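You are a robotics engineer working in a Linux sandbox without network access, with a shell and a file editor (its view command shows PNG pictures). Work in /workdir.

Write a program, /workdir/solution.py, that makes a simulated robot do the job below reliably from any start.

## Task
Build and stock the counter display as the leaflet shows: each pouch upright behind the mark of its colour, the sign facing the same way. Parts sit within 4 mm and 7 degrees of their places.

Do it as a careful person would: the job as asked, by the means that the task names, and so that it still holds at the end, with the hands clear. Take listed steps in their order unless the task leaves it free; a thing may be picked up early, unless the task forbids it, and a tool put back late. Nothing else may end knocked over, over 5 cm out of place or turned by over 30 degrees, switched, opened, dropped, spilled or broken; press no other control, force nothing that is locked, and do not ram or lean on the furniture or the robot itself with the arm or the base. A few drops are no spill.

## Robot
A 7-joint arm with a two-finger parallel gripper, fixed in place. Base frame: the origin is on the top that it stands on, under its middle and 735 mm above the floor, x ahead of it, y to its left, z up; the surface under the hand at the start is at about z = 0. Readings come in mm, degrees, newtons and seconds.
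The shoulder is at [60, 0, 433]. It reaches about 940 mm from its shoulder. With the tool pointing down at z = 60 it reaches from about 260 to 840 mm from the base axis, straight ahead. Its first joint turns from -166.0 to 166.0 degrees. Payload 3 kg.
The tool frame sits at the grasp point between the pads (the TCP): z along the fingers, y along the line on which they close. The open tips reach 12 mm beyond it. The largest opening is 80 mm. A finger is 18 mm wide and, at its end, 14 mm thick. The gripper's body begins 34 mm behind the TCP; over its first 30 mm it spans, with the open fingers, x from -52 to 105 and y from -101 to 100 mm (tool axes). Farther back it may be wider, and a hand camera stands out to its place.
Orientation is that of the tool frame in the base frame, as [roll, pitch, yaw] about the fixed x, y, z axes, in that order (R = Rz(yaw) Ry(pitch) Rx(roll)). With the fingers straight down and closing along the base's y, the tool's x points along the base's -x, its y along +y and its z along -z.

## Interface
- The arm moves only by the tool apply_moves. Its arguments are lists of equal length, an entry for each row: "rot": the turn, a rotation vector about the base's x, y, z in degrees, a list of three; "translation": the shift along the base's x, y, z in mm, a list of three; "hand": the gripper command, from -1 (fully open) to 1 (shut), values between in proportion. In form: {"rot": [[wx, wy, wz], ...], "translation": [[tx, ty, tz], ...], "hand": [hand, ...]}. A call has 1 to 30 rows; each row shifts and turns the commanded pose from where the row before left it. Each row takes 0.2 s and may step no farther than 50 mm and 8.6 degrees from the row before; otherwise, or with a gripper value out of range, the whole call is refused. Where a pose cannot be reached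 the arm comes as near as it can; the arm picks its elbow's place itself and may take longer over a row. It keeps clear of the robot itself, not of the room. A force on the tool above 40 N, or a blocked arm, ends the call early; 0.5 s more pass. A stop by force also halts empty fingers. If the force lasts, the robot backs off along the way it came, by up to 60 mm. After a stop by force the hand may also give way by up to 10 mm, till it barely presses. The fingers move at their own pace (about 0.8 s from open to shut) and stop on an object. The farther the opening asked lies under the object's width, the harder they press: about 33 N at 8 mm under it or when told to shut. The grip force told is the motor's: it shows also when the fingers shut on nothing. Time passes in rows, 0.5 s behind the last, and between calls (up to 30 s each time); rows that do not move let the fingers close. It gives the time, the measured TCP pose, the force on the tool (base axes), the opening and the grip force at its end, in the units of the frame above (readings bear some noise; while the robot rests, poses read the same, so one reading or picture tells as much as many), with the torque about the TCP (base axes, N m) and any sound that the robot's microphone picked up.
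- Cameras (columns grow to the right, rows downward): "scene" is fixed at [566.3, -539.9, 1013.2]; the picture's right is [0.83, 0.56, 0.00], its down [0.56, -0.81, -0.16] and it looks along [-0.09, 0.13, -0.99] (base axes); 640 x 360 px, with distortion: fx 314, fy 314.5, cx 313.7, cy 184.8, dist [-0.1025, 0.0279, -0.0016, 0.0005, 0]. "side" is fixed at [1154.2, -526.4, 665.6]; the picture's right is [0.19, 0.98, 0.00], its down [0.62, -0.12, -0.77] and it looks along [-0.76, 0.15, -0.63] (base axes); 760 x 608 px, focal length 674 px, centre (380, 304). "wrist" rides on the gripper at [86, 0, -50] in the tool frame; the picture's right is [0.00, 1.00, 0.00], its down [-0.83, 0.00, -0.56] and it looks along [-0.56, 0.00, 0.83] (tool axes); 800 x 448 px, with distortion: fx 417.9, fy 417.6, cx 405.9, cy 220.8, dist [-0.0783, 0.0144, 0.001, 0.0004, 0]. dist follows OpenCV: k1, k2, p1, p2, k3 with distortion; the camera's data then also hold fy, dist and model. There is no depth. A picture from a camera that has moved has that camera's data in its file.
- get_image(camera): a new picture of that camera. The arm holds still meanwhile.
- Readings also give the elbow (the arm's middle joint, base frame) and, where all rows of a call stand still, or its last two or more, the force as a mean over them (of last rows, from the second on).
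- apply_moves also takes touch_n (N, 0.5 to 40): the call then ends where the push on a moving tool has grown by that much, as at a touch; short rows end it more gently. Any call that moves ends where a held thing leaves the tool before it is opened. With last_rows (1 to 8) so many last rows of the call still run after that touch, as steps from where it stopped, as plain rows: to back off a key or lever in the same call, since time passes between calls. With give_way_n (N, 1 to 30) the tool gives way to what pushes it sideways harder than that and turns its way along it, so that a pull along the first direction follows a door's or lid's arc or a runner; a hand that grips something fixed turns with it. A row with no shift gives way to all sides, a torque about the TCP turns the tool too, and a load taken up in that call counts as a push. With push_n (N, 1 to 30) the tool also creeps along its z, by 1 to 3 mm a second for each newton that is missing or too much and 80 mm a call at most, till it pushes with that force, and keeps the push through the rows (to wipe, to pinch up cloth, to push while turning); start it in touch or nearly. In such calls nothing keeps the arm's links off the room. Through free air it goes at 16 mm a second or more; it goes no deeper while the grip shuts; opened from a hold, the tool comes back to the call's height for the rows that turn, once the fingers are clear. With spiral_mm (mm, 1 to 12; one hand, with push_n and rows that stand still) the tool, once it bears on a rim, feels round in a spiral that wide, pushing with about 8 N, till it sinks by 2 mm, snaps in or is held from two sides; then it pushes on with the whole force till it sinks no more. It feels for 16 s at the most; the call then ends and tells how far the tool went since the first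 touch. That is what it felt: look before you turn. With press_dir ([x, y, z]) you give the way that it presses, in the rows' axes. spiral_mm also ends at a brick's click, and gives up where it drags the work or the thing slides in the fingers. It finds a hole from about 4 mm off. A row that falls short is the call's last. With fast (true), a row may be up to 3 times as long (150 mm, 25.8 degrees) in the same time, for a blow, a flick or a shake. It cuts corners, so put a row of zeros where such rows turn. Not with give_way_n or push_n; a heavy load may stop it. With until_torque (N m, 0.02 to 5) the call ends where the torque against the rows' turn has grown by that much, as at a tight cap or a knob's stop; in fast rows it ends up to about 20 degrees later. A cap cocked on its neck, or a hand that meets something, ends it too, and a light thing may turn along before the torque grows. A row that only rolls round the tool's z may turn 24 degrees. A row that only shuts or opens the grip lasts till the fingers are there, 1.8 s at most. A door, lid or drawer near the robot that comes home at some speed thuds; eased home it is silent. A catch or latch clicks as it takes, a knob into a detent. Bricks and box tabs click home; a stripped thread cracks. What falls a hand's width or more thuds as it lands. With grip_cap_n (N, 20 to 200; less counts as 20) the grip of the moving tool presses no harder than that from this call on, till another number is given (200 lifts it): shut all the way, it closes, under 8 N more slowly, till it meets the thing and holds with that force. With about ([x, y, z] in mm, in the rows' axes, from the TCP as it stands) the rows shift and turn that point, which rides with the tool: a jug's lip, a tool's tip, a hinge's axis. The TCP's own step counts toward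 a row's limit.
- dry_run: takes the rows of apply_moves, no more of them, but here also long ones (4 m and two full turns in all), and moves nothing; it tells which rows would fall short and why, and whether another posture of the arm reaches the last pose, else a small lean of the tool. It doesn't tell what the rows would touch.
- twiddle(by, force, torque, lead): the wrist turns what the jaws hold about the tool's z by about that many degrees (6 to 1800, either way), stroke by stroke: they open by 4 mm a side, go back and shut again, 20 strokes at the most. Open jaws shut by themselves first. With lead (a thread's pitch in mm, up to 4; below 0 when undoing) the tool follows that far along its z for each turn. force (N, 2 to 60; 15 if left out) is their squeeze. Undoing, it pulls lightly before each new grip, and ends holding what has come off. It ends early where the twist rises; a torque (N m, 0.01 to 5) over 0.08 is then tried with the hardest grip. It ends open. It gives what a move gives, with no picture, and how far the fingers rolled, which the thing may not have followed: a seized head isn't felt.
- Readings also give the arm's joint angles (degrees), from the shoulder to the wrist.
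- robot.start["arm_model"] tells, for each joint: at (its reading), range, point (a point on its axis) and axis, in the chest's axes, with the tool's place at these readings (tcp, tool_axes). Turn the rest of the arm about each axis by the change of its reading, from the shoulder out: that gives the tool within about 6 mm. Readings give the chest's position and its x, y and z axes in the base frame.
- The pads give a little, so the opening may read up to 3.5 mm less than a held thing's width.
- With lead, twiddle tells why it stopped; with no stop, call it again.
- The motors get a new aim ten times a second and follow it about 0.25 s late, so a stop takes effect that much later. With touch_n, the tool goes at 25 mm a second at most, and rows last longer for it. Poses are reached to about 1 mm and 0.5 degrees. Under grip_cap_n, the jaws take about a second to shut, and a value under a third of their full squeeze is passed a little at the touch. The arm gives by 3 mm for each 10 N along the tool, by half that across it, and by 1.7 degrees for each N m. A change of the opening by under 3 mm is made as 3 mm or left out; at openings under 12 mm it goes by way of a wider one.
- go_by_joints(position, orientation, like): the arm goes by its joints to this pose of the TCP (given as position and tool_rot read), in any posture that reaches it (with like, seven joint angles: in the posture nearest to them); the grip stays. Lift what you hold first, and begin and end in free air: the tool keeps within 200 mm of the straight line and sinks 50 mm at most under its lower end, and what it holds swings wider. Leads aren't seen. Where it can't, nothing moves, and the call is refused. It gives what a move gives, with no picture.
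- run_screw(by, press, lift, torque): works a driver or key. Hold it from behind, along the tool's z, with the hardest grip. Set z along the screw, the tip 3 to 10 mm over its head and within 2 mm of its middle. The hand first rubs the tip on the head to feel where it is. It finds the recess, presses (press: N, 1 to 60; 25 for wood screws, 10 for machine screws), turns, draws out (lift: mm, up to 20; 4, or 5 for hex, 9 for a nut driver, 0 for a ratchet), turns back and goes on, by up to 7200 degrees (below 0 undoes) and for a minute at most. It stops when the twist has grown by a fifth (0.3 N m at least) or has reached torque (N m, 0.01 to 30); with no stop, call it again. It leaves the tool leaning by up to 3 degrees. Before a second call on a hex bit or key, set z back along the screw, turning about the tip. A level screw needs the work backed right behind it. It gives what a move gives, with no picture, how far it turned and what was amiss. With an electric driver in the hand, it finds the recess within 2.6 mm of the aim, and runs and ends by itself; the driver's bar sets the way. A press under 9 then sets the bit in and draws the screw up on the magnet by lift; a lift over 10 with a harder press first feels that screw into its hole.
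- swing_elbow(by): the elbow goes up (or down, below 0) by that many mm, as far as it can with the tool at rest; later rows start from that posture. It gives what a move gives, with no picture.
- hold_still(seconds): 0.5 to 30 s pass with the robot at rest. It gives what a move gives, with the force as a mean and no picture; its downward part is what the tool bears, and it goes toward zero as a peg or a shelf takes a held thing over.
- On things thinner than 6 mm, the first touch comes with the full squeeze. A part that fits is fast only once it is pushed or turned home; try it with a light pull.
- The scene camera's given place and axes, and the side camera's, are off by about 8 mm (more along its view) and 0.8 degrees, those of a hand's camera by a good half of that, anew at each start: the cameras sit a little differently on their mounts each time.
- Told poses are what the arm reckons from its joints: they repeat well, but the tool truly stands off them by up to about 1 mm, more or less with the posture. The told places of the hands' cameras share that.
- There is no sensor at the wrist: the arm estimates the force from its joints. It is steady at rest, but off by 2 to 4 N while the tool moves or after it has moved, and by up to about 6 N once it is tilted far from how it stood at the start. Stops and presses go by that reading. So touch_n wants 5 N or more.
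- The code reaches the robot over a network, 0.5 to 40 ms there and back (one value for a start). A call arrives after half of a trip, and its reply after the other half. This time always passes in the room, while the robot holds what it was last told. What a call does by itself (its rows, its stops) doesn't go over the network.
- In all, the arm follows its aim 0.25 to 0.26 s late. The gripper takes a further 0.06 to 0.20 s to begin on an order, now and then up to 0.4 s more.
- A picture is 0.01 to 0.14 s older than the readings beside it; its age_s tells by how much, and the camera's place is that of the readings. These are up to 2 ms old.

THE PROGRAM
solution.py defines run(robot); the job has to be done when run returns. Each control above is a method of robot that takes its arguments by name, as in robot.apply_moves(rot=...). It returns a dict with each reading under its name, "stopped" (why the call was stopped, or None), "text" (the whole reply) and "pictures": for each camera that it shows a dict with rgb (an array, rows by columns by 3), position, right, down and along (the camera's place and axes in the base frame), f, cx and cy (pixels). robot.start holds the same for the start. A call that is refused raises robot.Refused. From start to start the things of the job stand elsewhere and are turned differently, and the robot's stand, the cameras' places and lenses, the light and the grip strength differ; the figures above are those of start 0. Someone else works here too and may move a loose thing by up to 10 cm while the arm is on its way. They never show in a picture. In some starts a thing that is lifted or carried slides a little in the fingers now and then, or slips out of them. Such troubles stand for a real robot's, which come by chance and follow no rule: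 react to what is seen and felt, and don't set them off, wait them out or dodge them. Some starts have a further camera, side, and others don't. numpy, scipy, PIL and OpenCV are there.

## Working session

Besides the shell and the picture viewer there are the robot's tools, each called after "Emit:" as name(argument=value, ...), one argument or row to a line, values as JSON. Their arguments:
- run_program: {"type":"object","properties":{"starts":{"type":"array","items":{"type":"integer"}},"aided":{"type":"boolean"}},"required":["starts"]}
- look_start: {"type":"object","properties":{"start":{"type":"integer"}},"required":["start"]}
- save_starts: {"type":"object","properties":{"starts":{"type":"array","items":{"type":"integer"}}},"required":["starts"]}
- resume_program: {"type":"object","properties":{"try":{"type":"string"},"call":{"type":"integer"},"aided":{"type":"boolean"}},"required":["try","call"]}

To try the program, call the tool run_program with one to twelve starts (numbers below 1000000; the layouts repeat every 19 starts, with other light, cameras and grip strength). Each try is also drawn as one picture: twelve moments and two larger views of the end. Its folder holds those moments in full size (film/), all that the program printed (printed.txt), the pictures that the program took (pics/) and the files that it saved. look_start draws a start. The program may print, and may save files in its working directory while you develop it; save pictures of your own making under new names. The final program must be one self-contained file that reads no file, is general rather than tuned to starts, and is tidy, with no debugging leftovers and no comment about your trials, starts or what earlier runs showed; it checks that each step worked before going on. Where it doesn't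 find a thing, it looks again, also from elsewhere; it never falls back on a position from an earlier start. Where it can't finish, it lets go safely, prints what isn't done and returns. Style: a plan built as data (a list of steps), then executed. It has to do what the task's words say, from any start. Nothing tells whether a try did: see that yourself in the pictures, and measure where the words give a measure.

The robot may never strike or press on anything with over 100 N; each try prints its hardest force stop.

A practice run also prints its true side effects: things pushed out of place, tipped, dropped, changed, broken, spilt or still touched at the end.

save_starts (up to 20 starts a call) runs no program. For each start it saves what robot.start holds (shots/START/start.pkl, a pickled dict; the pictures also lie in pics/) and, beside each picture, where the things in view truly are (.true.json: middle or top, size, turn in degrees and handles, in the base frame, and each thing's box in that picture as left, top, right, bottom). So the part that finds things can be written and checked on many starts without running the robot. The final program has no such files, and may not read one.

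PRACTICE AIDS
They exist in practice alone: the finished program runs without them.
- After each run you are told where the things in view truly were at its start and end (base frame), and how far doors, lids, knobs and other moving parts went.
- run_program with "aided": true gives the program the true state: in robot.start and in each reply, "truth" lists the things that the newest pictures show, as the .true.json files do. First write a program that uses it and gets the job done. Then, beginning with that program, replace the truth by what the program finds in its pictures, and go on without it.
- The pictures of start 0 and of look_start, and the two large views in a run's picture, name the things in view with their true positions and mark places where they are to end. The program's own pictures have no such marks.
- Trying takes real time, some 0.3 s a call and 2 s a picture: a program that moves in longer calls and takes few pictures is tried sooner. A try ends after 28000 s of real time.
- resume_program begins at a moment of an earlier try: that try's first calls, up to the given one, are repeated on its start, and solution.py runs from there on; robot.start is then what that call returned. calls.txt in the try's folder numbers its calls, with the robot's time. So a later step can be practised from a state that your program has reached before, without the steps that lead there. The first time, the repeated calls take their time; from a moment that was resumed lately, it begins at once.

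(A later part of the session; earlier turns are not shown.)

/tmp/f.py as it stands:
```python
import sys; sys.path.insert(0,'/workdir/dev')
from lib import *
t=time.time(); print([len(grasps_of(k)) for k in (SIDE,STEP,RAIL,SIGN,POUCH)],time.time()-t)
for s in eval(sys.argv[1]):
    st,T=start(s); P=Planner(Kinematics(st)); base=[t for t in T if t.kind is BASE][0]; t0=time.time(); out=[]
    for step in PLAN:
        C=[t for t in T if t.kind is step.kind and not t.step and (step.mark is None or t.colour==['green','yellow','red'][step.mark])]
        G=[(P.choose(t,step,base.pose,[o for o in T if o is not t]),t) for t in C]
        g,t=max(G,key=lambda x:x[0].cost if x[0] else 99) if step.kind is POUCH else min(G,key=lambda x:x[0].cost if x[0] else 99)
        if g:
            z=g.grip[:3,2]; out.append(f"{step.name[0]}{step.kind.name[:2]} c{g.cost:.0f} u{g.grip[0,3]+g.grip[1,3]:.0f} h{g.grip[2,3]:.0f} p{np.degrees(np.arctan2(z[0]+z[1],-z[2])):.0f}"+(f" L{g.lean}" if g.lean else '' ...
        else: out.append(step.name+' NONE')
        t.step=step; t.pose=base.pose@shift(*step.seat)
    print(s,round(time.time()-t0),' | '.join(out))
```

View /tmp/v.png

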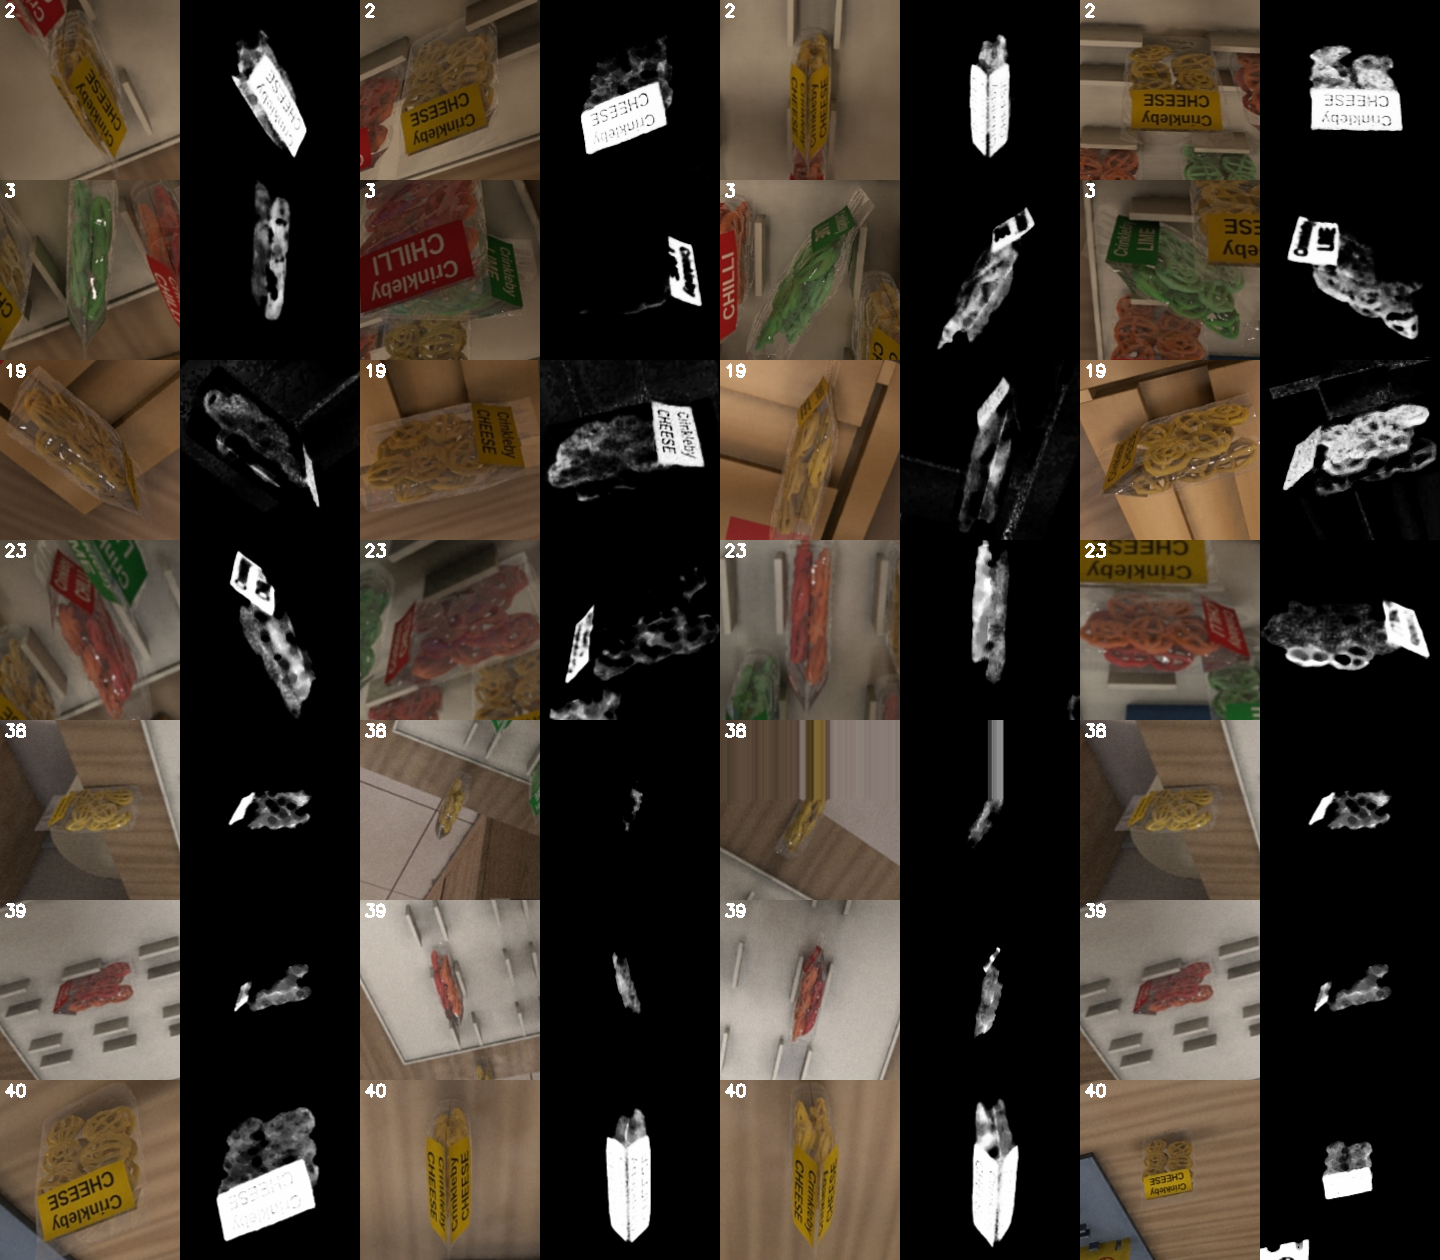

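```bash
cd /workdir; ls; cat dev/build.sh; wc -l src/*.py; cat dev/conf.py
```

```text
__pycache__
dev
pics
runs
shots
solution.py
src
src_016
src_026
start0
tab.py
#!/bin/bash
# usage: build.sh [final | extra dev files...]
cd /workdir
if [ "$1" = final ]; then cat src/*.py > solution.py; else
{ cat src/*.py; cat dev/conf.py dev/hooks.py; for f in "$@"; do cat dev/$f.py; done; } > solution.py; fi
python3 -m py_compile solution.py && wc -l solution.py
    31 src/00_head.py
   209 src/10_geometry.py
   274 src/20_vision.py
   139 src/25_kinds.py
   190 src/30_arm.py
   362 src/40_planner.py
   127 src/50_finding.py
   110 src/55_astray.py
   632 src/60_job.py
  2074 total

VERBOSE = False
LOGFITS = ('fit', 'measure_grip', 'judge', 'spot_display', 'spot_standing', 'leaflet_in')
TRACED = ('survey', 'spot_standing', 'spot_fallen', 'find_leaflet', 'select', 'take', 'seat', 'release', 'inspect', 'set_down', 'draw_clear', 'review')
SPEAK = ('run', 'note_setback', 'inspect')

SAY_EVENTS = 0
```

```bash
cd /workdir; cat src/60_job.py
```

```text
# ---------------------------------------------------------------- getting about and looking

ALL_ROUND = np.arange(0, 360, 30)
ASKANCE = np.array([60, -60, 90, -90, 120, -120, 30, -30])


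def heading_of(tool):
    return yaw_of(tool @ spin(z=90)) - 90


class Workplace:
    """What is known to stand about and to be in the hand, and the moves and looks that rest on that."""

    def __init__(self, robot):
        self.arm = Arm(robot)
        self.planner = Planner(self.arm.kinematics)
        self.things = []        # the base, the leaflet and all known parts but the held one
        self.base = None
        self.held = None
        self.grasp = None       # how the held part was taken, or where it last slid to
        self.grip = None        # the tool in the frame of the held part, as last seen
        self.grip_seen = False  # whether the last picture showed that

    def others(self, thing):
        return [other for other in self.things if other is not thing]

    def built(self):
        return [thing for thing in self.things if thing.step]

    def loose(self):
        return [thing for thing in self.things if thing.kind in PARTS and not thing.step]

    def hand(self):
        return Hand(self.grasp.width if self.held else self.arm.asked_opening, self.held, self.grip)

    def move(self, *goals, **options):
        stopped = self.arm.glide(*goals, **options)
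        if stopped:
            raise Trouble(f'a move was stopped: {stopped}')

    def rise(self, height=CRUISE):
        path = self.planner.climb(self.arm.aim, self.arm.joints, self.hand(), cloud_of(self.things), height)
        self.move(*[tool for tool, _ in path[1:]])

    def travel(self, goal):
        """To a pose in free air: straight if that is easy, else up, over by the joints, and down."""
        arm, hand, cloud = self.arm, self.hand(), cloud_of(self.things)
        if self.planner.straight(arm.aim, goal, arm.joints, hand, cloud):
            return self.move(goal)
        joints, strain = arm.kinematics.solve([goal])
        if np.isinf(strain[0]):
            raise Trouble('a pose is out of reach')
        steady = self.held and (self.grasp.seat is not None or self.grip_seen)
        low = steady and any(thing.kind is LEAFLET for thing in self.things)
        up, down = self.planner.arch((arm.aim, arm.joints), (goal, joints[0]), hand, cloud, CARRY if low else CRUISE)
        self.move(*[tool for tool, _ in up[1:]])
        stopped = arm.swing(*down[0])
        if stopped:
            raise Trouble(f'a swing was stopped: {stopped}')
        self.move(*[tool for tool, _ in down[1:]])

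    def look(self):
        view = self.arm.look()
        if self.held:
            self.measure_grip(view)
            view.carried = [replace(self.held, pose=view.tool @ inv(self.grip))]
        return view

    def look_at(self, target, distance, headings=ALL_ROUND, count=1, over=0):
        camera = self.arm.told_mount @ spin(x=7, y=22 if self.held else 0)
        tools = self.planner.vantages(target, distance, headings, camera, self.hand(), cloud_of(self.things),
                                      count, over)
        bearing = self.arm.kinematics.bearing(target)
        views = []
        for tool in sorted(tools, key=lambda tool: wrap(bearing - heading_of(tool) + 45)):
            self.travel(tool)
            views.append(self.look())
        return views

    def fit(self, thing, views, doubt=STILL):
        """Fits a thing that is not in the hand; the doubt's x runs along it."""
        place = thing.pose if thing.step or thing.astray else levelled(thing.pose, thing.kind.floor)
        return fit_edges(views, thing.shape, place, doubt, self.others(thing), thing.kind.axes)

    def holds(self):
        return 0.4 * self.grasp.width < self.arm.opening < self.grasp.width + (3 if self.grasp.width < 7 else 7)

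    def measure_grip(self, view):
        """Where the held part sits between the pads: as it was taken, or slid and swung down by its weight.

        Of a pouch, only a sideways offset or a large change can be told.
        """
        kind, taken = self.held.kind, self.grasp.grip
        if not self.holds():
            raise Trouble(f'the {kind.name} has left the hand')
        place = view.tool @ inv(taken)
        hanging = taken @ shift(z=5) @ spin(y=math.degrees(math.atan2(*-view.tool[2, [0, 2]])))
        fit = firm = fit_edges([view], kind.shape, place, FIRM, self.things, taken)
        for doubt in (SLID, SWUNG, TWISTED)[:2 + (self.grasp.seat is None)] if firm.support < 1.1 * kind.sure else ():
            loose = fit_edges([view], kind.shape, place, doubt, self.things, hanging)
            if loose.support > fit.support + 0.15 and loose.count > 0.6 * firm.count:
                fit = loose
        self.grip_seen, grip = fit.good(0.42, 15), inv(fit.pose) @ view.tool
        if self.grip_seen and kind is POUCH and np.linalg.norm(gap(taken, grip)) < 11:
            self.grip = taken @ shift(y=0.7 * difference(taken, grip)[1])
        elif self.grip_seen:
            self.grip, self.grasp = grip, self.grasp if fit is firm else replace(self.grasp, grip=grip)

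    def measure_display(self, views):
        """Corrects the display's pose, and the views' by it.  Where little of the base shows, its parts must."""
        fit = self.fit(self.base, views)
        if fit.good(0.65):
            self.move_display(fit.pose)
            for view in views if len(views) > 1 else ():
                own = self.fit(self.base, [view], REGISTERED)
                view.eye = self.base.pose @ inv(own.pose) @ view.eye if own.good() else view.eye
            return
        fits = [fit] + [self.fit(part, views) for part in self.built() if part.kind is not POUCH]
        if sum(fit.count * (0.55 - fit.support) for fit in fits) > 8:
            raise Trouble('the display is not where it was')

    def move_display(self, place):
        change = place @ inv(self.base.pose)
        for thing in [self.base] + self.built():
            thing.pose = change @ thing.pose


class Scout(Workplace):
    """Finds the base, the leaflet and the loose parts."""

    def __init__(self, robot):
        super().__init__(robot)
        self.calibrated = False
        self.views = []         # the pictures of the last survey
        self.former = []        # parts as they were last known, before they were to be found anew

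    def scan(self, target, distance, headings=ALL_ROUND, count=1, over=CRUISE - 15):
        views = self.look_at(target, distance, headings, count, min(over, 200) if self.held else over)
        self.views += views
        return views

    def overview_hints(self, kinds):
        view = self.arm.overview()
        gaze = apply(view.eye, (0, 0, -view.eye[2, 3] / view.eye[2, 2]))
        found = [guess for kind in kinds for guess in guesses([view], kind, gaze, 510, 5)[:6]]
        return [(score, thing.middle) for score, thing in found] + [(0.1, place) for place in ring(gaze, 200)]

    def find_display(self):
        visited = []
        for _ in range(5):
            headings = ALL_ROUND
            if self.base and not visited:
                lead = self.base.middle
                headings = yaw_of(self.base.pose) + 90 + np.array([0, 25, -25, 50, -50, 75, -75])
            else:
                lead = next_lead(self.overview_hints([BASE]), visited)
            visited.append(lead)
            views = self.scan(lead, 440, np.roll(headings, 4 * len(visited) - 4))
            if views and self.spot_display(views, lead) and self.pin_display():
                return
        raise Trouble('the base is not to be found')

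    def spot_display(self, views, centre):
        kind = replace(BASE, colourings=(self.base.colours,)) if self.calibrated else BASE
        candidates = [guess for _, guess in guesses(views, kind, centre, 240, 4)[:4]] + [self.base] * self.calibrated
        fits = []
        for guess in candidates:
            parts = [replace(part, pose=guess.pose @ inv(self.base.pose) @ part.pose) for part in self.built()]
            fits.append((fit_edges(views, BASE.shape, guess.pose, ROUGH, parts), guess))
        fit, guess = max(fits, key=lambda fit: fit[0].support, default=(Fit(None), None))
        if not fit.good(0.52 if self.calibrated else 0.6, 60):
            return False
        if self.base is None:
            self.base = guess
            self.things.append(guess)
        self.base.colours = guess.colours
        self.move_display(fit.pose)
        return True

    def pin_display(self):
        """Measures the base closely.  The first time, it also shows how the hand camera sits on its mount."""
        arm = self.arm
        if self.calibrated:
            fit = self.fit(self.base, self.scan(self.base.middle, 350, count=2, over=190), (3, 3, 0.6, 0.3, 0.3, 1))
            if fit.good(0.52):
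                self.move_display(fit.pose)
            return fit.good(0.52)
        views = self.scan(self.base.middle, 310, count=6, over=190)
        mount, place, quality = calibrate(views, BASE.shape, self.base.pose, arm.mount)
        if len(views) > 2 and quality > 0.8:
            arm.mount, self.base.pose, self.calibrated = mount, place, True
            for view in self.views:
                view.eye = view.told @ mount
            arm.counter_tint = counter_tint(views, self.base)
            for view in self.views:
                view.counter_tint = arm.counter_tint
        return self.calibrated

    def colours_for(self, step):
        return step.kind.colourings[0] if step.mark is None else (self.base.colours[step.mark],) * 3

    def missing(self):
        """How many parts of each kind and colouring are not known."""
        return (Counter((step.kind, self.colours_for(step)) for step in PLAN)
                - Counter((thing.kind, thing.colours) for thing in self.things))

    def find_parts(self):
        visited = []
        while self.missing() and len(visited) < 9:
            kinds = [kind for kind in PARTS if any(kind is wanted for wanted, _ in self.missing())]
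            hints = [(0.7 if thing.astray else 1.0, thing.middle) for thing in self.former if thing.kind in kinds]
            if len(visited) > 3 or not hints:
                hunches = self.overview_hints(kind for kind in kinds if kind is not SIDE)
                hunches += [(0.35, thing.middle) for thing in self.loose()]
                hunches += [(0.2, place) for place in ring(self.base.middle, 280)]
                hints += [hunch for hunch in hunches if 140 < math.dist(hunch[1], self.base.middle) < 480]
                hints += [(0.3, self.base.middle)] * (len(visited) > 3)
            lead = next_lead(hints, visited)
            views = self.scan(lead, 420, ALL_ROUND + 15 * len(visited), count=3)
            visited.append(lead)
            if views and not self.spot_standing(views, kinds, lead) and (self.former or len(visited) > 3):
                self.spot_fallen(views, kinds, lead)

    def admit(self, part, views):
        """Takes note of a part that has been found.  A sign must also show which way it faces."""
        if part.kind is SIGN:
            part.pose = facing(views, part, self.things)
        if part.pose is not None and self.missing()[part.kind, part.colours]:
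            self.things.append(part)

    def spot_standing(self, views, kinds, centre):
        found = []
        for kind in kinds:
            count = sum(count for (wanted, _), count in self.missing().items() if wanted is kind)
            found += identify(views, kind, centre, self.things + found, count)
        for part in found:
            others = self.things + [other for other in found if other is not part]
            level = levelled(part.pose, part.kind.floor)
            fit, upended = (fit_edges(views, part.shape, place, STILL, others, part.kind.axes)
                            for place in (level, level @ shift(z=2 * part.shape.middle[2]) @ spin(x=180)))
            part.pose = fit.pose
            if part.kind.proved(fit, -0.06) and fit.count > 50 and fit.support > upended.support - 0.02:
                self.admit(part, views)
        return any(part in self.things for part in found)

    def spot_fallen(self, views, kinds, centre):
        for kind, colours in sorted(self.missing().elements(), key=lambda wanted: kinds.index(wanted[0])):
            fit = find_astray(views, kind, colours[0], centre, self.things)
            if fit:
                standing = tilt_of(fit.pose) < 4 and abs(fit.pose[2, 3] - kind.floor) < 2.5
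                self.admit(Thing(kind, fit.pose, colours, astray=not standing), views)

    def find_leaflet(self):
        former = [thing for thing in self.things if thing.kind is LEAFLET]
        rest = [thing for thing in self.things if thing not in former]
        leaflet = leaflet_in(self.views, self.base.middle, rest)
        self.things = rest + ([leaflet] if leaflet else former)

    def forget(self, parts):
        self.former += parts
        self.things = [thing for thing in self.things if thing not in parts]

    def survey(self):
        """Finds all anew; with a part in the hand, only the display."""
        self.rise()
        if self.held:
            return self.find_display()
        self.views = []
        self.find_display()
        self.forget(self.loose())
        self.find_parts()
        self.find_leaflet()
        self.former = self.former if self.missing() else []

    def ground(self):
        """Points on the counter, and how far each is from anything that was not seen to be bare counter."""
        grid = plane_grid(self.base.middle, 520, 10)
        values, seen = coloured(self.views, 'counter', grid, self.things)
        bare = ((values > 0.2).sum(0) > 0.6 * seen.sum(0)) & (seen.sum(0) > 1)
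        for part in self.loose():
            skin = apply(part.pose, part.shape.skin)
            if skin[:, 2].min() < 3 and part.astray:
                bare |= cKDTree(skin[:, :2]).query(grid[..., :2])[0] < 10
        labels = cv2.connectedComponents(cv2.medianBlur(bare.astype(np.uint8), 3), connectivity=4)[1]
        counter = np.isin(labels, labels[np.linalg.norm(grid - self.base.middle, axis=2) < 150]) & (labels > 0)
        return grid.reshape(-1, 3), 10 * cv2.distanceTransform(counter.astype(np.uint8), cv2.DIST_L2, 3).ravel()


# ---------------------------------------------------------------- the job

class Job(Scout):
    def __init__(self, robot):
        super().__init__(robot)
        self.tried = defaultdict(list)  # for each step, the grips with which it has been begun
        self.put_off = set()            # the steps for which no part could be taken
        self.misses = 0                 # how often in a row a part was not got
        self.troubled = None            # the part that was in the hand at the last setback
        self.reviewed = False           # whether the whole display has been checked since it last changed

    def select(self, parts, step):
        """One of the parts and the grasp for it, or None.  The back row gets the pouches that are harder to take."""
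< truncated lines 304-324 >
                return self.draw_clear(part, *stroke)
        choice = choice or self.select(standing, step)
        if not choice:
            raise Trouble(f'no {step.kind.name} can be taken' if parts else f'no {step.kind.name} is to be found')
        self.take(*choice, step)

    def draw_clear(self, part, start, end):
        arm, self.misses = self.arm, 0
        arm.grip(0)
        self.travel(shift(z=40) @ start)
        if arm.glide(shift(z=-8) @ start, pace=3, touch_n=TOUCH) and (arm.tool - start)[2, 3] < 8:
            arm.glide(shift(z=-1.5) @ arm.aim)
            arm.glide(shift(*(end - start)[:3, 3]) @ arm.aim, pace=5, touch_n=2 * TOUCH)
            part.pose = shift(*(arm.tool - start)[:2, 3]) @ part.pose
        self.move(shift(z=40) @ arm.aim, pace=10)
        self.survey()

    def locate(self, part, views, doubt):
        fit = self.fit(part, views, doubt)
        if not (fit.good(part.kind.sure - 0.12, 10) if doubt is ACROSS else part.kind.proved(fit, 0.08)):
            raise Trouble(f'the {part.kind.name} is not where it was')
        part.pose = fit.pose

    def take(self, part, grasp, step):
        arm = self.arm
        if abs(arm.asked_opening - grasp.ajar) > 1:
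            arm.grip(grasp.ajar)
        if not part.step:
            headings = ALL_ROUND if part.astray else heading_of(grasp.pick(part.pose)) + ASKANCE
            views = self.look_at(part.middle, 150 + part.shape.radius, headings, count=2 + part.astray)
            self.locate(part, views, ADRIFT if part.astray else STILL)
        self.tried[step].append(grasp.grip)
        self.misses += 1
        self.travel(grasp.pick(part.pose, grasp.depth + 18))
        if grasp.seat is not None:
            self.locate(part, [self.look()], ACROSS)
        goal = grasp.pick(part.pose)
        self.move(grasp.pick(part.pose, grasp.depth + 4))
        if grasp.seat is None:
            arm.trim(grasp.pick(part.pose, grasp.depth + 4))
        stopped = arm.glide(goal, pace=4, touch_n=TOUCH)
        short = difference(arm.tool, goal)[2] if stopped else 0.0
        if short > grasp.spare + 1:
            self.move(grasp.pick(part.pose, grasp.depth + 18), pace=10)
            raise Trouble(f'the fingers met something at the {part.kind.name}')
        if not stopped and grasp.seat is not None:
            arm.trim(goal)
        arm.grip(0)
        self.things.remove(part)
        self.held, self.grasp = part, replace(grasp, grip=grasp.grip @ shift(z=-short))
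        self.grip, part.step, part.seated = self.grasp.grip, None, None
        if not self.holds():
            raise Trouble(f'the fingers did not get the {part.kind.name}')
        self.move(shift(z=22) @ arm.aim, pace=5)
        self.look()
        self.misses = 0

    def release(self, opening, retreat):
        part, self.held = self.held, None
        self.things.append(part)
        self.arm.grip(opening)
        self.move(retreat, pace=10)

    def lower(self, floor):
        """Lowers the held part till it bears, which is to be with the tool at about some height, and lets it go."""
        arm, part, touched = self.arm, self.held, np.inf
        for _ in range(4):
            stopped = arm.glide(shift(z=floor - 16 - arm.tool[2, 3]) @ arm.aim, pace=1.5, touch_n=TOUCH)
            if stopped and (arm.tool[2, 3] < floor + 3.5 or arm.tool[2, 3] > touched - 2):
                break
            touched = arm.tool[2, 3] if stopped else np.inf
        else:
            raise Trouble(f'the {part.kind.name} finds no footing')
        part.pose, part.astray = arm.tool @ inv(self.grip), True
        self.move(shift(z=1.5) @ arm.aim)
        part.pose = grounded(part.kind, laid(part.kind, part.pose))
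        self.release(self.grasp.ajar, arm.aim @ shift(z=-50))

    def set_down(self, step):
        """Stands the held part on bare counter, where it can be taken anew."""
        self.rise(CARRY)
        self.look()
        place = self.planner.park(self.held, self.grip, self.grasp.ajar, step, self.base.pose, self.things, self.ground())
        if place is None:
            raise Trouble(f'there is no room to set the {self.held.kind.name} down')
        self.travel(shift(z=35) @ place @ self.grip)
        self.look()
        self.move(shift(z=10) @ place @ self.grip, pace=8)
        self.arm.trim(shift(z=10) @ place @ self.grip)
        self.lower((place @ self.grip)[2, 3])

    def sink(self):
        self.lower(self.arm.tool[2, 3] - self.hand().lowest(self.arm.tool))

    def tool_for(self, place):
        """The tool's pose with the held part at a pose in the base's frame."""
        return self.base.pose @ place @ self.grip

    def height_over(self, place):
        return (self.arm.tool - self.tool_for(place))[2, 3]

    def sight(self):
        """Measures the held part and the display in one picture.  Returns the part's pose in the base's frame."""
        view = self.look()
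        if not self.grip_seen and self.held.kind is not POUCH:
            raise Trouble(f'the {self.held.kind.name} is not in the hand as it was')
        self.measure_display([view])
        return inv(self.base.pose) @ view.tool @ inv(self.grip)

    def feel(self, *places, touch=TOUCH):
        """Moves the held part slowly through poses in the base's frame.  False if it meets something."""
        lag = self.arm.aim @ inv(self.arm.tool)
        return not self.arm.glide(*[lag @ self.tool_for(place) for place in places], pace=2, touch_n=touch)

    def hover(self, place, lead, keen=(0, 0, 0)):
        self.move(self.tool_for(place), pace=6)
        self.arm.trim(self.tool_for(place), apply(inv(self.grip), lead), self.base.pose[:3, :3] @ keen)

    def slot_in(self, seat, entry, hop):
        """A side has next to no play, so its back corner goes in first and is drawn to the slot's end.

        The slot's inner wall has a gap, so the front is splayed toward the outer wall, which guides it.
        """
        corner, (aside, beyond, splay) = shift(y=53), hop

        def tilted(y, z, tilt=0, splay=0):
            return shift(aside, y, entry + z) @ seat @ corner @ spin(-tilt, 0, np.sign(seat[0, 3]) * splay) @ inv(corner)

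        self.hover(tilted(-2.5, 1.5, 5, splay), corner[:3, 3], keen=(1, 0, 0))
        if self.feel(tilted(-2.5, -4.5, 5, splay)) or self.height_over(tilted(-2.5, -2.5, 5)) < 0:
            self.feel(tilted(beyond, -4.5, 4, splay), tilted(beyond + 0.3, -4.5, 1, splay / 2), tilted(0.8, -7),
                      tilted(0.3, -entry - 2), touch=TOUCH + 2)

    def tip_in(self, seat, entry, hop):
        """The step block's ends don't show while it is held, so one goes in well short and makes room for the other."""
        end = math.copysign(1, hop[0])
        corner = (90.3 * end, 0, 0)

        def tilted(x, z, tilt):
            return shift(x * end, 0, entry + z) @ seat @ shift(*corner) @ spin(y=tilt * end) @ inv(shift(*corner))

        self.hover(tilted(-6, 3, 4), corner)
        self.feel(tilted(-6, -7, 4), tilted(2.5, -7, 4), tilted(2.5, -7, 0), tilted(0, -10, 0))

    def set_in(self, step, seat, height, hop):
        """Straight down.  No notch guides a pouch, so it is lined up once more while it still hangs free."""
        x, y = hop[0] + step.berth * (height > 0.9 * step.entry), hop[1]
        self.hover(shift(x, y, height) @ seat, (0, 0, 0))
        end = shift(*np.clip(hop, -1, 1), 3 if step.kind is POUCH else -1.5) @ seat
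        free = self.feel(*[shift(x, y, height - 13) @ seat] * int(height > 17), end)
        over = self.height_over(seat) + (0 if free else 3)
        if step.kind is POUCH and over < step.kind.slack + 2:
            self.arm.trim(self.tool_for(shift(z=over) @ seat), apply(inv(self.grip), POUCH.shape.middle))
            self.feel(shift(z=-0.7) @ seat)

    def seat(self, step):
        """Puts the held part into its seat and lets it go."""
        part = self.held
        options = self.planner.seatable([replace(self.grasp, grip=self.grip)], step, self.base.pose,
                                        cloud_of(self.things), least=0.3)
        if not options:
            raise Trouble(f'the {part.kind.name} cannot be seated as it is held')
        grasp = min(options, key=lambda option: option.cost)
        aside = shift(y=-85) if step.kind is STEP else shift(x=step.berth)
        self.travel(self.tool_for(aside @ shift(z=CARRY - step.seat[2]) @ grasp.seat))
        self.sight()
        self.move(self.tool_for(aside @ shift(z=step.entry + 9) @ grasp.seat), pace=20)
        self.sight()
        height = step.entry + 4
        for hop in step.kind.hops:
            if gap(self.grip, grasp.grip)[1] > 9:
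                raise Trouble(f'the {part.kind.name} has turned in the hand')
            if step.kind is SIDE:
                self.slot_in(grasp.seat, step.entry, hop)
            elif step.kind is STEP and height > step.entry:
                self.tip_in(grasp.seat, step.entry, hop)
            else:
                self.set_in(step, grasp.seat, height, hop)
            place = self.sight()
            short = np.abs(apply(place, part.shape.corners) - apply(grasp.seat, part.shape.corners))[:, 2].max()
            if short < step.kind.slack:
                part.pose = levelled(self.base.pose @ place, self.base.pose[2, 3] + step.seat[2])
                part.step, part.astray, self.reviewed = step, False, False
                return self.release(step.kind.ajar, shift(z=step.kind.depth + 12) @ self.arm.aim)
            height = step.entry + 3 if step.kind is SIDE else short + 6
            self.move(shift(z=max(0, grasp.seat[2, 3] + height - place[2, 3])) @ self.arm.aim, pace=6)
        raise Trouble(f'the {step.name} will not go in')

    def judge(self, part, views, tolerance, width=1.0):
        """Measures a part in the display."""
        turn = 180 * round(yaw_of(inv(self.base.pose) @ part.pose) / 180)
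        goal = self.base.pose @ shift(*part.step.seat) @ spin(z=turn)
        fit = fit_edges(views, part.shape, part.pose, width * np.array(part.kind.play), self.others(part))
        part.seated = None
        if fit.count > 15 and part.kind.proved(fit, 0.1):
            middle = shift(*part.shape.middle)
            x, y, z, *turn = difference(goal @ middle, fit.pose @ middle)
            part.pose = fit.pose
            part.seated = bool(math.hypot(x, y) < tolerance and abs(z) < 3 and np.linalg.norm(turn) < 5.5)

    def inspect(self, part, tolerance):
        """Checks that a part sits as it should, with a second, fuller look if it seems not to."""
        headings, views = heading_of(self.arm.aim) + ASKANCE, []
        for width in (1.0, 2.5):
            views += self.look_at(part.middle, 270, ALL_ROUND if views else headings, count=2 + bool(views))
            self.measure_display(views)
            self.judge(part, views, tolerance, width)
            if part.seated:
                return
        if part.seated is None:
            self.forget([part])
            raise Trouble(f'the {part.step.name} is not to be seen in its place')
        print(f'Setback: the {part.step.name} does not sit as it should')

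    def review(self):
        """Checks the display, all but what the rails have shut in; what is in doubt counts as not done."""
        views = self.look_at(apply(self.base.pose, (0, 0, 80)), 330, count=3)
        self.measure_display(views)
        shut_in = (SIDE, STEP) if any(part.kind is RAIL for part in self.built()) else ()
        for part in self.built():
            if part.seated and part.kind not in shut_in:
                self.judge(part, views, 3.5)
                part.seated = part.seated or None
        self.reviewed = True

    def placed(self, step):
        return next((part for part in self.built() if part.step is step), None)

    def perform(self, step):
        """Takes a step one stage on: a stray is stood up, any other part is seated and checked."""
        if not self.held and (not self.placed(step) or self.placed(step).seated is False):
            self.fetch(step)
        if self.held:
            (self.set_down if self.grasp.seat is None else self.seat)(step)
        if self.placed(step):
            self.inspect(self.placed(step), 2.7 if len(self.tried[step]) < 2 else 3.5)

    def check_hand(self):
        """Opens a hand that has lost its part, and notes where that was."""
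        if self.held and not self.holds():
            part, self.held, self.reviewed = self.held, None, False
            part.pose, part.astray = shift(*self.arm.tool[:2, 3]) @ inv(shift(*part.shape.middle)), True
            self.former.append(part)
            self.arm.grip(13)

    def recover(self, step):
        """Looks all over anew.  A part that gives trouble twice in one hold is set down."""
        self.check_hand()
        twice, self.troubled = self.held and self.held is self.troubled, self.held
        self.survey()
        if twice:
            self.set_down(step)
        if self.built() and not self.held and not self.reviewed:
            self.review()

    def undone(self):
        return [step for step in PLAN if not any(part.step is step and part.seated for part in self.things)]

    def next_step(self):
        """The first step that is not done, but the order within a row of pouches is free."""
        first, *rest = self.undone() or PLAN[-1:]
        row = [step for step in rest if step.kind is POUCH and step.seat[1:] == first.seat[1:]]
        return min([first] + row, key=lambda step: step in self.put_off)

    def note_setback(self, trouble):
        print(f'Setback: {trouble}')
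        self.arm.aim = self.arm.tool

    def work(self):
        stages, unsure = Counter(), True
        while self.undone() or not self.reviewed:
            step = self.next_step()
            stages[step] += 1
            if stages[step] > 22:
                return
            try:
                if unsure:
                    self.recover(step)
                elif self.undone():
                    self.perform(step)
                else:
                    self.review()
                unsure = False
            except (Trouble, self.arm.robot.Refused) as trouble:
                self.note_setback(trouble)
                unsure = True

    def withdraw(self):
        """Leaves the hand empty and clear of all.  A part that can't be set down is lowered where it is."""
        for let_go in (lambda: self.set_down(self.next_step()), self.sink, None):
            try:
                self.check_hand()
                if self.held and let_go:
                    let_go()
                self.rise()
                return
            except (Trouble, self.arm.robot.Refused) as trouble:
                self.note_setback(trouble)

    def run(self):
        self.work()
        self.withdraw()
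        undone = ', '.join(step.name for step in self.undone())
        print(f'Not done: {undone}' if undone else 'The display is done.')


def run(robot):
    Job(robot).run()
```

```bash
cd /workdir; sed -n 300,328p src/60_job.py; cat src/00_head.py src/25_kinds.py
```

```text
        self.reviewed = False           # whether the whole display has been checked since it last changed

    def select(self, parts, step):
        """One of the parts and the grasp for it, or None.  The back row gets the pouches that are harder to take."""
        options = [(part, self.planner.choose(part, step, self.base.pose, self.others(part), self.tried[step]))
                   for part in parts]
        sense = -1 if step.kind is POUCH and not self.tried[step] else 1
        return min((option for option in options if option[1]), key=lambda option: sense * option[1].cost, default=None)

    def fetch(self, step):
        """Takes a part for a step, a stray first.

        A stray that gives no hold is left till its neighbours have gone, if it is out of the way; else it is drawn clear.
        """
        parts = [part for part in self.built() if part.step is step] or [
            part for part in self.loose() if part.kind is step.kind and part.colours == self.colours_for(step)]
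        strays, standing = ([part for part in parts if part.astray == astray] for astray in (True, False))
        choice = self.select(strays, step)
        if not choice and all(math.dist(part.middle, self.base.middle) > 170 for part in strays):
            choice = self.select(standing, step)
            if not choice and step not in self.put_off:
                return self.put_off.add(step)
        for part in strays if not choice or self.misses > 1 else ():
            stroke = self.planner.drag(part, step, self.base.pose, self.others(part), self.ground())
            if stroke:
                return self.draw_clear(part, *stroke)
        choice = choice or self.select(standing, step)
        if not choice:
            raise Trouble(f'no {step.kind.name} can be taken' if parts else f'no {step.kind.name} is to be found')
"""Builds and stocks the counter display.  Lengths are in mm, angles in degrees, forces in N."""
import math
from collections import Counter, defaultdict
from dataclasses import dataclass, replace
from functools import cached_property, lru_cache
from itertools import islice, permutations, product

import cv2
import numpy as np
from numpy.linalg import inv
from scipy.optimize import least_squares
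from scipy.spatial import ConvexHull, cKDTree
from scipy.spatial.transform import Rotation

SIDE_X = 95.2
MARK_X = (-59.1, 0.0, 59.1)
EDGE_NOISE = 0.5
PITCHES = (0, -8, 8, -15, 15, -22, 22, -29, 29, -36, 36, -43, 43)
LEANS = (0, 5, -5, 10, -10)
TOUCH = 7.0
FLAT = 14.0         # the cost of laying a part down, after which it has to be stood up yet
CARRY = 205.0       # a part that is carried so high clears all but the leaflet and the sign
CRUISE = 300.0      # nothing on the counter, the leaflet included, is this tall
COLOURS = {         # hue, its tolerance, and the purity from which a colour counts
    'red': (2, 14, 0.48), 'yellow': (45, 13, 0.57), 'green': (122, 40, 0.3),
    'pink': (335, 19, 0.35), 'blue': (217, 28, 0.38),
}
TINTS = {           # log(red / green) and log(green / blue) over those of the counter, and their tolerances
    'counter': (0, 0, 0.06, 0.085), 'paper': (-0.12, -0.15, 0.08, 0.09), 'card': (0.07, 0.25, 0.11, 0.17),
}
FLAVOURS = ('green', 'yellow', 'red')


# ---------------------------------------------------------------- the kit and the plan

@dataclass(frozen=True, eq=False)
class Kind:
    name: str
    shape: Shape
    patches: tuple = ()         # level cuts (x, y, half length, half width, z) in which its colour shows
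    colourings: tuple = ()      # the colours that those patches may have
    floor: float = 6.0          # the height at which it stands at first
    sure: float = 0.68          # the share of its edges that proves it to be there
    holds: tuple = ()           # places (x, y) on its upper edge where it may be held, the best first
    depth: float = 0.0          # how far under that edge the fingertips may go
    heading: float = 0.0        # of the hand, in the part's frame, for pads flat on its faces
    thickness: float = 5.5      # the opening when it is held there
    ajar: float = 13.0          # the opening with which the fingers go round it
    reversible: bool = False    # it may go in either way round
    hops: tuple = ()            # offsets (x, y) for each try at putting it in; a side's also hold its splay
    slack: float = 10.0         # it counts as home if it stops no farther over its seat
    play: tuple = (1.5, 1.5, 1.5, 1.5, 1, 1)    # the doubt of its pose once it is let go there
    spans: tuple = ()           # where it may be pinched if it has fallen: (x, y, z, axis, width)
    stances: tuple = ()         # how it may be set down: (cost, turn about x, turn about y)

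    @property
    def axes(self):
        """A pose in its middle, with x along it."""
        return shift(*self.shape.middle) @ spin(z=self.heading)

    def proved(self, fit, allowance=0.0):
        return fit.support > self.sure - allowance and fit.ends > 0.75 * self.sure - allowance / 2


def both_ways(*places, y=0):
    return ((0, y), *[(sign * x, y) for x in places for sign in (1, -1)])


def plain(*colours):
    return tuple((colour,) * 3 for colour in colours)


def board_spans(height):
    return tuple((x, 0, height / 2, axis, width) for axis, width in ((2, height), (1, 6))
                 for x in (0, 35, -35, 70, -70, 104, -104))


NUDGES = ((0, 0), (0, 0), (2.5, 0.8), (-2.5, -0.8), (2.5, -0.8), (-2.5, 0.8), (6, 0), (-6, 0), (11, 0), (-11, 0))
BOARD_STANCES = ((0, 0, 0), (3, 0, 90), (3, 0, -90), (FLAT, 90, 0), (FLAT, -90, 0))
BASE = Kind('base', base_shape(), tuple((x, -55, 25, 7, 24.6) for x in MARK_X), tuple(permutations(FLAVOURS)),
            floor=0.0)
SIDE = Kind('side', side_shape(), ((0, 0, 3, 51, 30), (0, 21, 3, 30, 75), (0, 40, 3, 12, 125)), plain('card'),
            holds=tuple((0, y) for y in (42, 34, 24, 12, 4)), depth=34, heading=90, slack=6,
            hops=((0, 2.3, 0.9), (0, 2.3, 0.9), (0.35, 3, 1.2), (-0.35, 2.3, 0.9), (0, 3, 1.2)),
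            spans=((0, 42, 150, 1, 22), (0, -46, 28, 2, 56),
                   *[(0, y, z, 0, 6) for y, z in ((42, 140), (44, 85), (44, 10), (0, 10), (-44, 20), (2, 85))]),
            stances=((0, 0, 0), (3, -90, 0), (FLAT, 0, 90), (FLAT, 0, -90)))
STEP = Kind('step block', step_shape(), ((0, 0, 89, 17, 46), (0, 16, 89, 3, 60)), plain('blue'),
            holds=both_ways(12, 24, 32, 38, y=16), depth=12, slack=5,
            hops=((0, 0), (0, 0), (-0.1, 0), (0, 0.8), (-0.1, -0.8), (0, 1.5), (0, -1.5)),
            spans=tuple((x, *span) for x in (0, 35, -35, 70, -70) for span in (
                (-10, 24, 2, 48), (16, 30.9, 2, 61.8), (0, 10, 1, 37.6), (0, 38, 1, 37.6))),
            stances=BOARD_STANCES)
RAIL = Kind('rail', board_shape(36), ((0, 0, 108, 3, 34), (0, 0, 108, 3, 24)), plain('pink'),
            holds=both_ways(8, 16, 24, 34), depth=24, reversible=True, hops=NUDGES,
            spans=board_spans(36), stances=BOARD_STANCES)
SIGN = Kind('sign', board_shape(68), ((0, 0, 108, 3, 66), (0, 0, 108, 3, 54)), plain('yellow'),
            holds=both_ways(8, 16, 24), depth=30, hops=NUDGES, spans=board_spans(68), stances=BOARD_STANCES)
POUCH = Kind('pouch', pouch_shape(), ((0, 0, 21, 3, 76), (0, 0, 21, 7, 64)), plain(*FLAVOURS), sure=0.38,
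             holds=both_ways(6, 12), depth=11, thickness=1.1, ajar=9, reversible=True, play=(2.5, 1.5, 0.8, 0.4, 0.4, 1),
             hops=((0, 0), (0, 0), (0, 1.5), (0, -1.5), (2, 0), (-2, 0), (0, 2.5), (0, -2.5)),
             spans=((0, 0, 54, 0, 55), (0, 0, 44, 0, 55), (0, 0, 25, 0, 55), (0, 0, 46, 1, 21), (0, 0, 20, 1, 21)),
             stances=((0, 0, 0), (0.5, 8, 0), (0.5, -8, 0), (5, 0, 90), (5, 0, -90), (FLAT, 90, 0), (FLAT, -90, 0)))
LEAFLET = Kind('leaflet', leaflet_shape(9), floor=0.0)
MARK = Kind('mark', Shape([box((-28, 28), (-66.5, -45), (0, 25))]))
PARTS = (SIGN, RAIL, SIDE, POUCH, STEP)
STANCES = (spin(), spin(y=90), spin(y=-90), spin(x=90), spin(x=-90), spin(x=180))


@dataclass(frozen=True)
class Step:
    name: str
    kind: Kind
    seat: tuple         # the middle of the part's foot, in the base's frame
    entry: float        # the height over the seat at which the part first comes between others
    mark: int = None    # the colour mark that a pouch stands behind
    berth: float = 0.0  # how far it keeps along x from its neighbour on the way in
    drops: range = range(1)     # how far over its seat it may be let go


def row_of_pouches(row, y, z, drops):
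    return [Step(f'{row} {place} pouch', POUCH, (MARK_X[mark], y, z), 92, mark, 2 * (mark - 1), drops)
            for mark, place in ((1, 'middle'), (0, 'left'), (2, 'right'))]


PLAN = [
    Step('left side', SIDE, (-SIDE_X, 0, 10), 14),
    Step('right side', SIDE, (SIDE_X, 0, 10), 14),
    Step('step block', STEP, (0, 8, 16), 126),
    Step('front rail', RAIL, (0, -40, 30), 36),
    Step('middle rail', RAIL, (0, -8, 70), 36),
    Step('back rail', RAIL, (0, 24, 105.2), 36),
    *row_of_pouches('back', 8.3, 64, drops=range(1)),
    *row_of_pouches('front', -24.3, 24, drops=range(15)),
    Step('sign', SIGN, (0, 40, 142), 36),
]


@dataclass(eq=False)
class Thing:
    kind: Kind
    pose: np.ndarray
    colours: tuple = None
    step: Step = None       # the step that has put it into the display
    seated: bool = None     # whether it sits there as it should; None till that is seen
    astray: bool = False    # it does not stand upright on its tray

    @property
    def shape(self):
        return self.kind.shape

    @property
    def middle(self):
        return apply(self.pose, self.shape.middle)

    def showing(self, colour):
        """What there is of a colour on it, as a list of things."""
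        if self.kind is BASE and colour in FLAVOURS:
            return [Thing(MARK, self.pose @ shift(x=MARK_X[self.colours.index(colour)]))]
        return [self] * (self.kind is LEAFLET or colour == ('card' if self.kind is BASE else self.colours[0]))

    def depths_in(self, other):
        """How deep each point of its skin lies inside another thing."""
        return -other.shape.distance(apply(inv(other.pose) @ self.pose, self.shape.skin))

    def overlaps(self, other):
        return (self.depths_in(other) > -2).mean() > 0.08

    def pierces(self, other):
        return other.kind is not LEAFLET and (self.depths_in(other) > 2.5).mean() > 0.04
```

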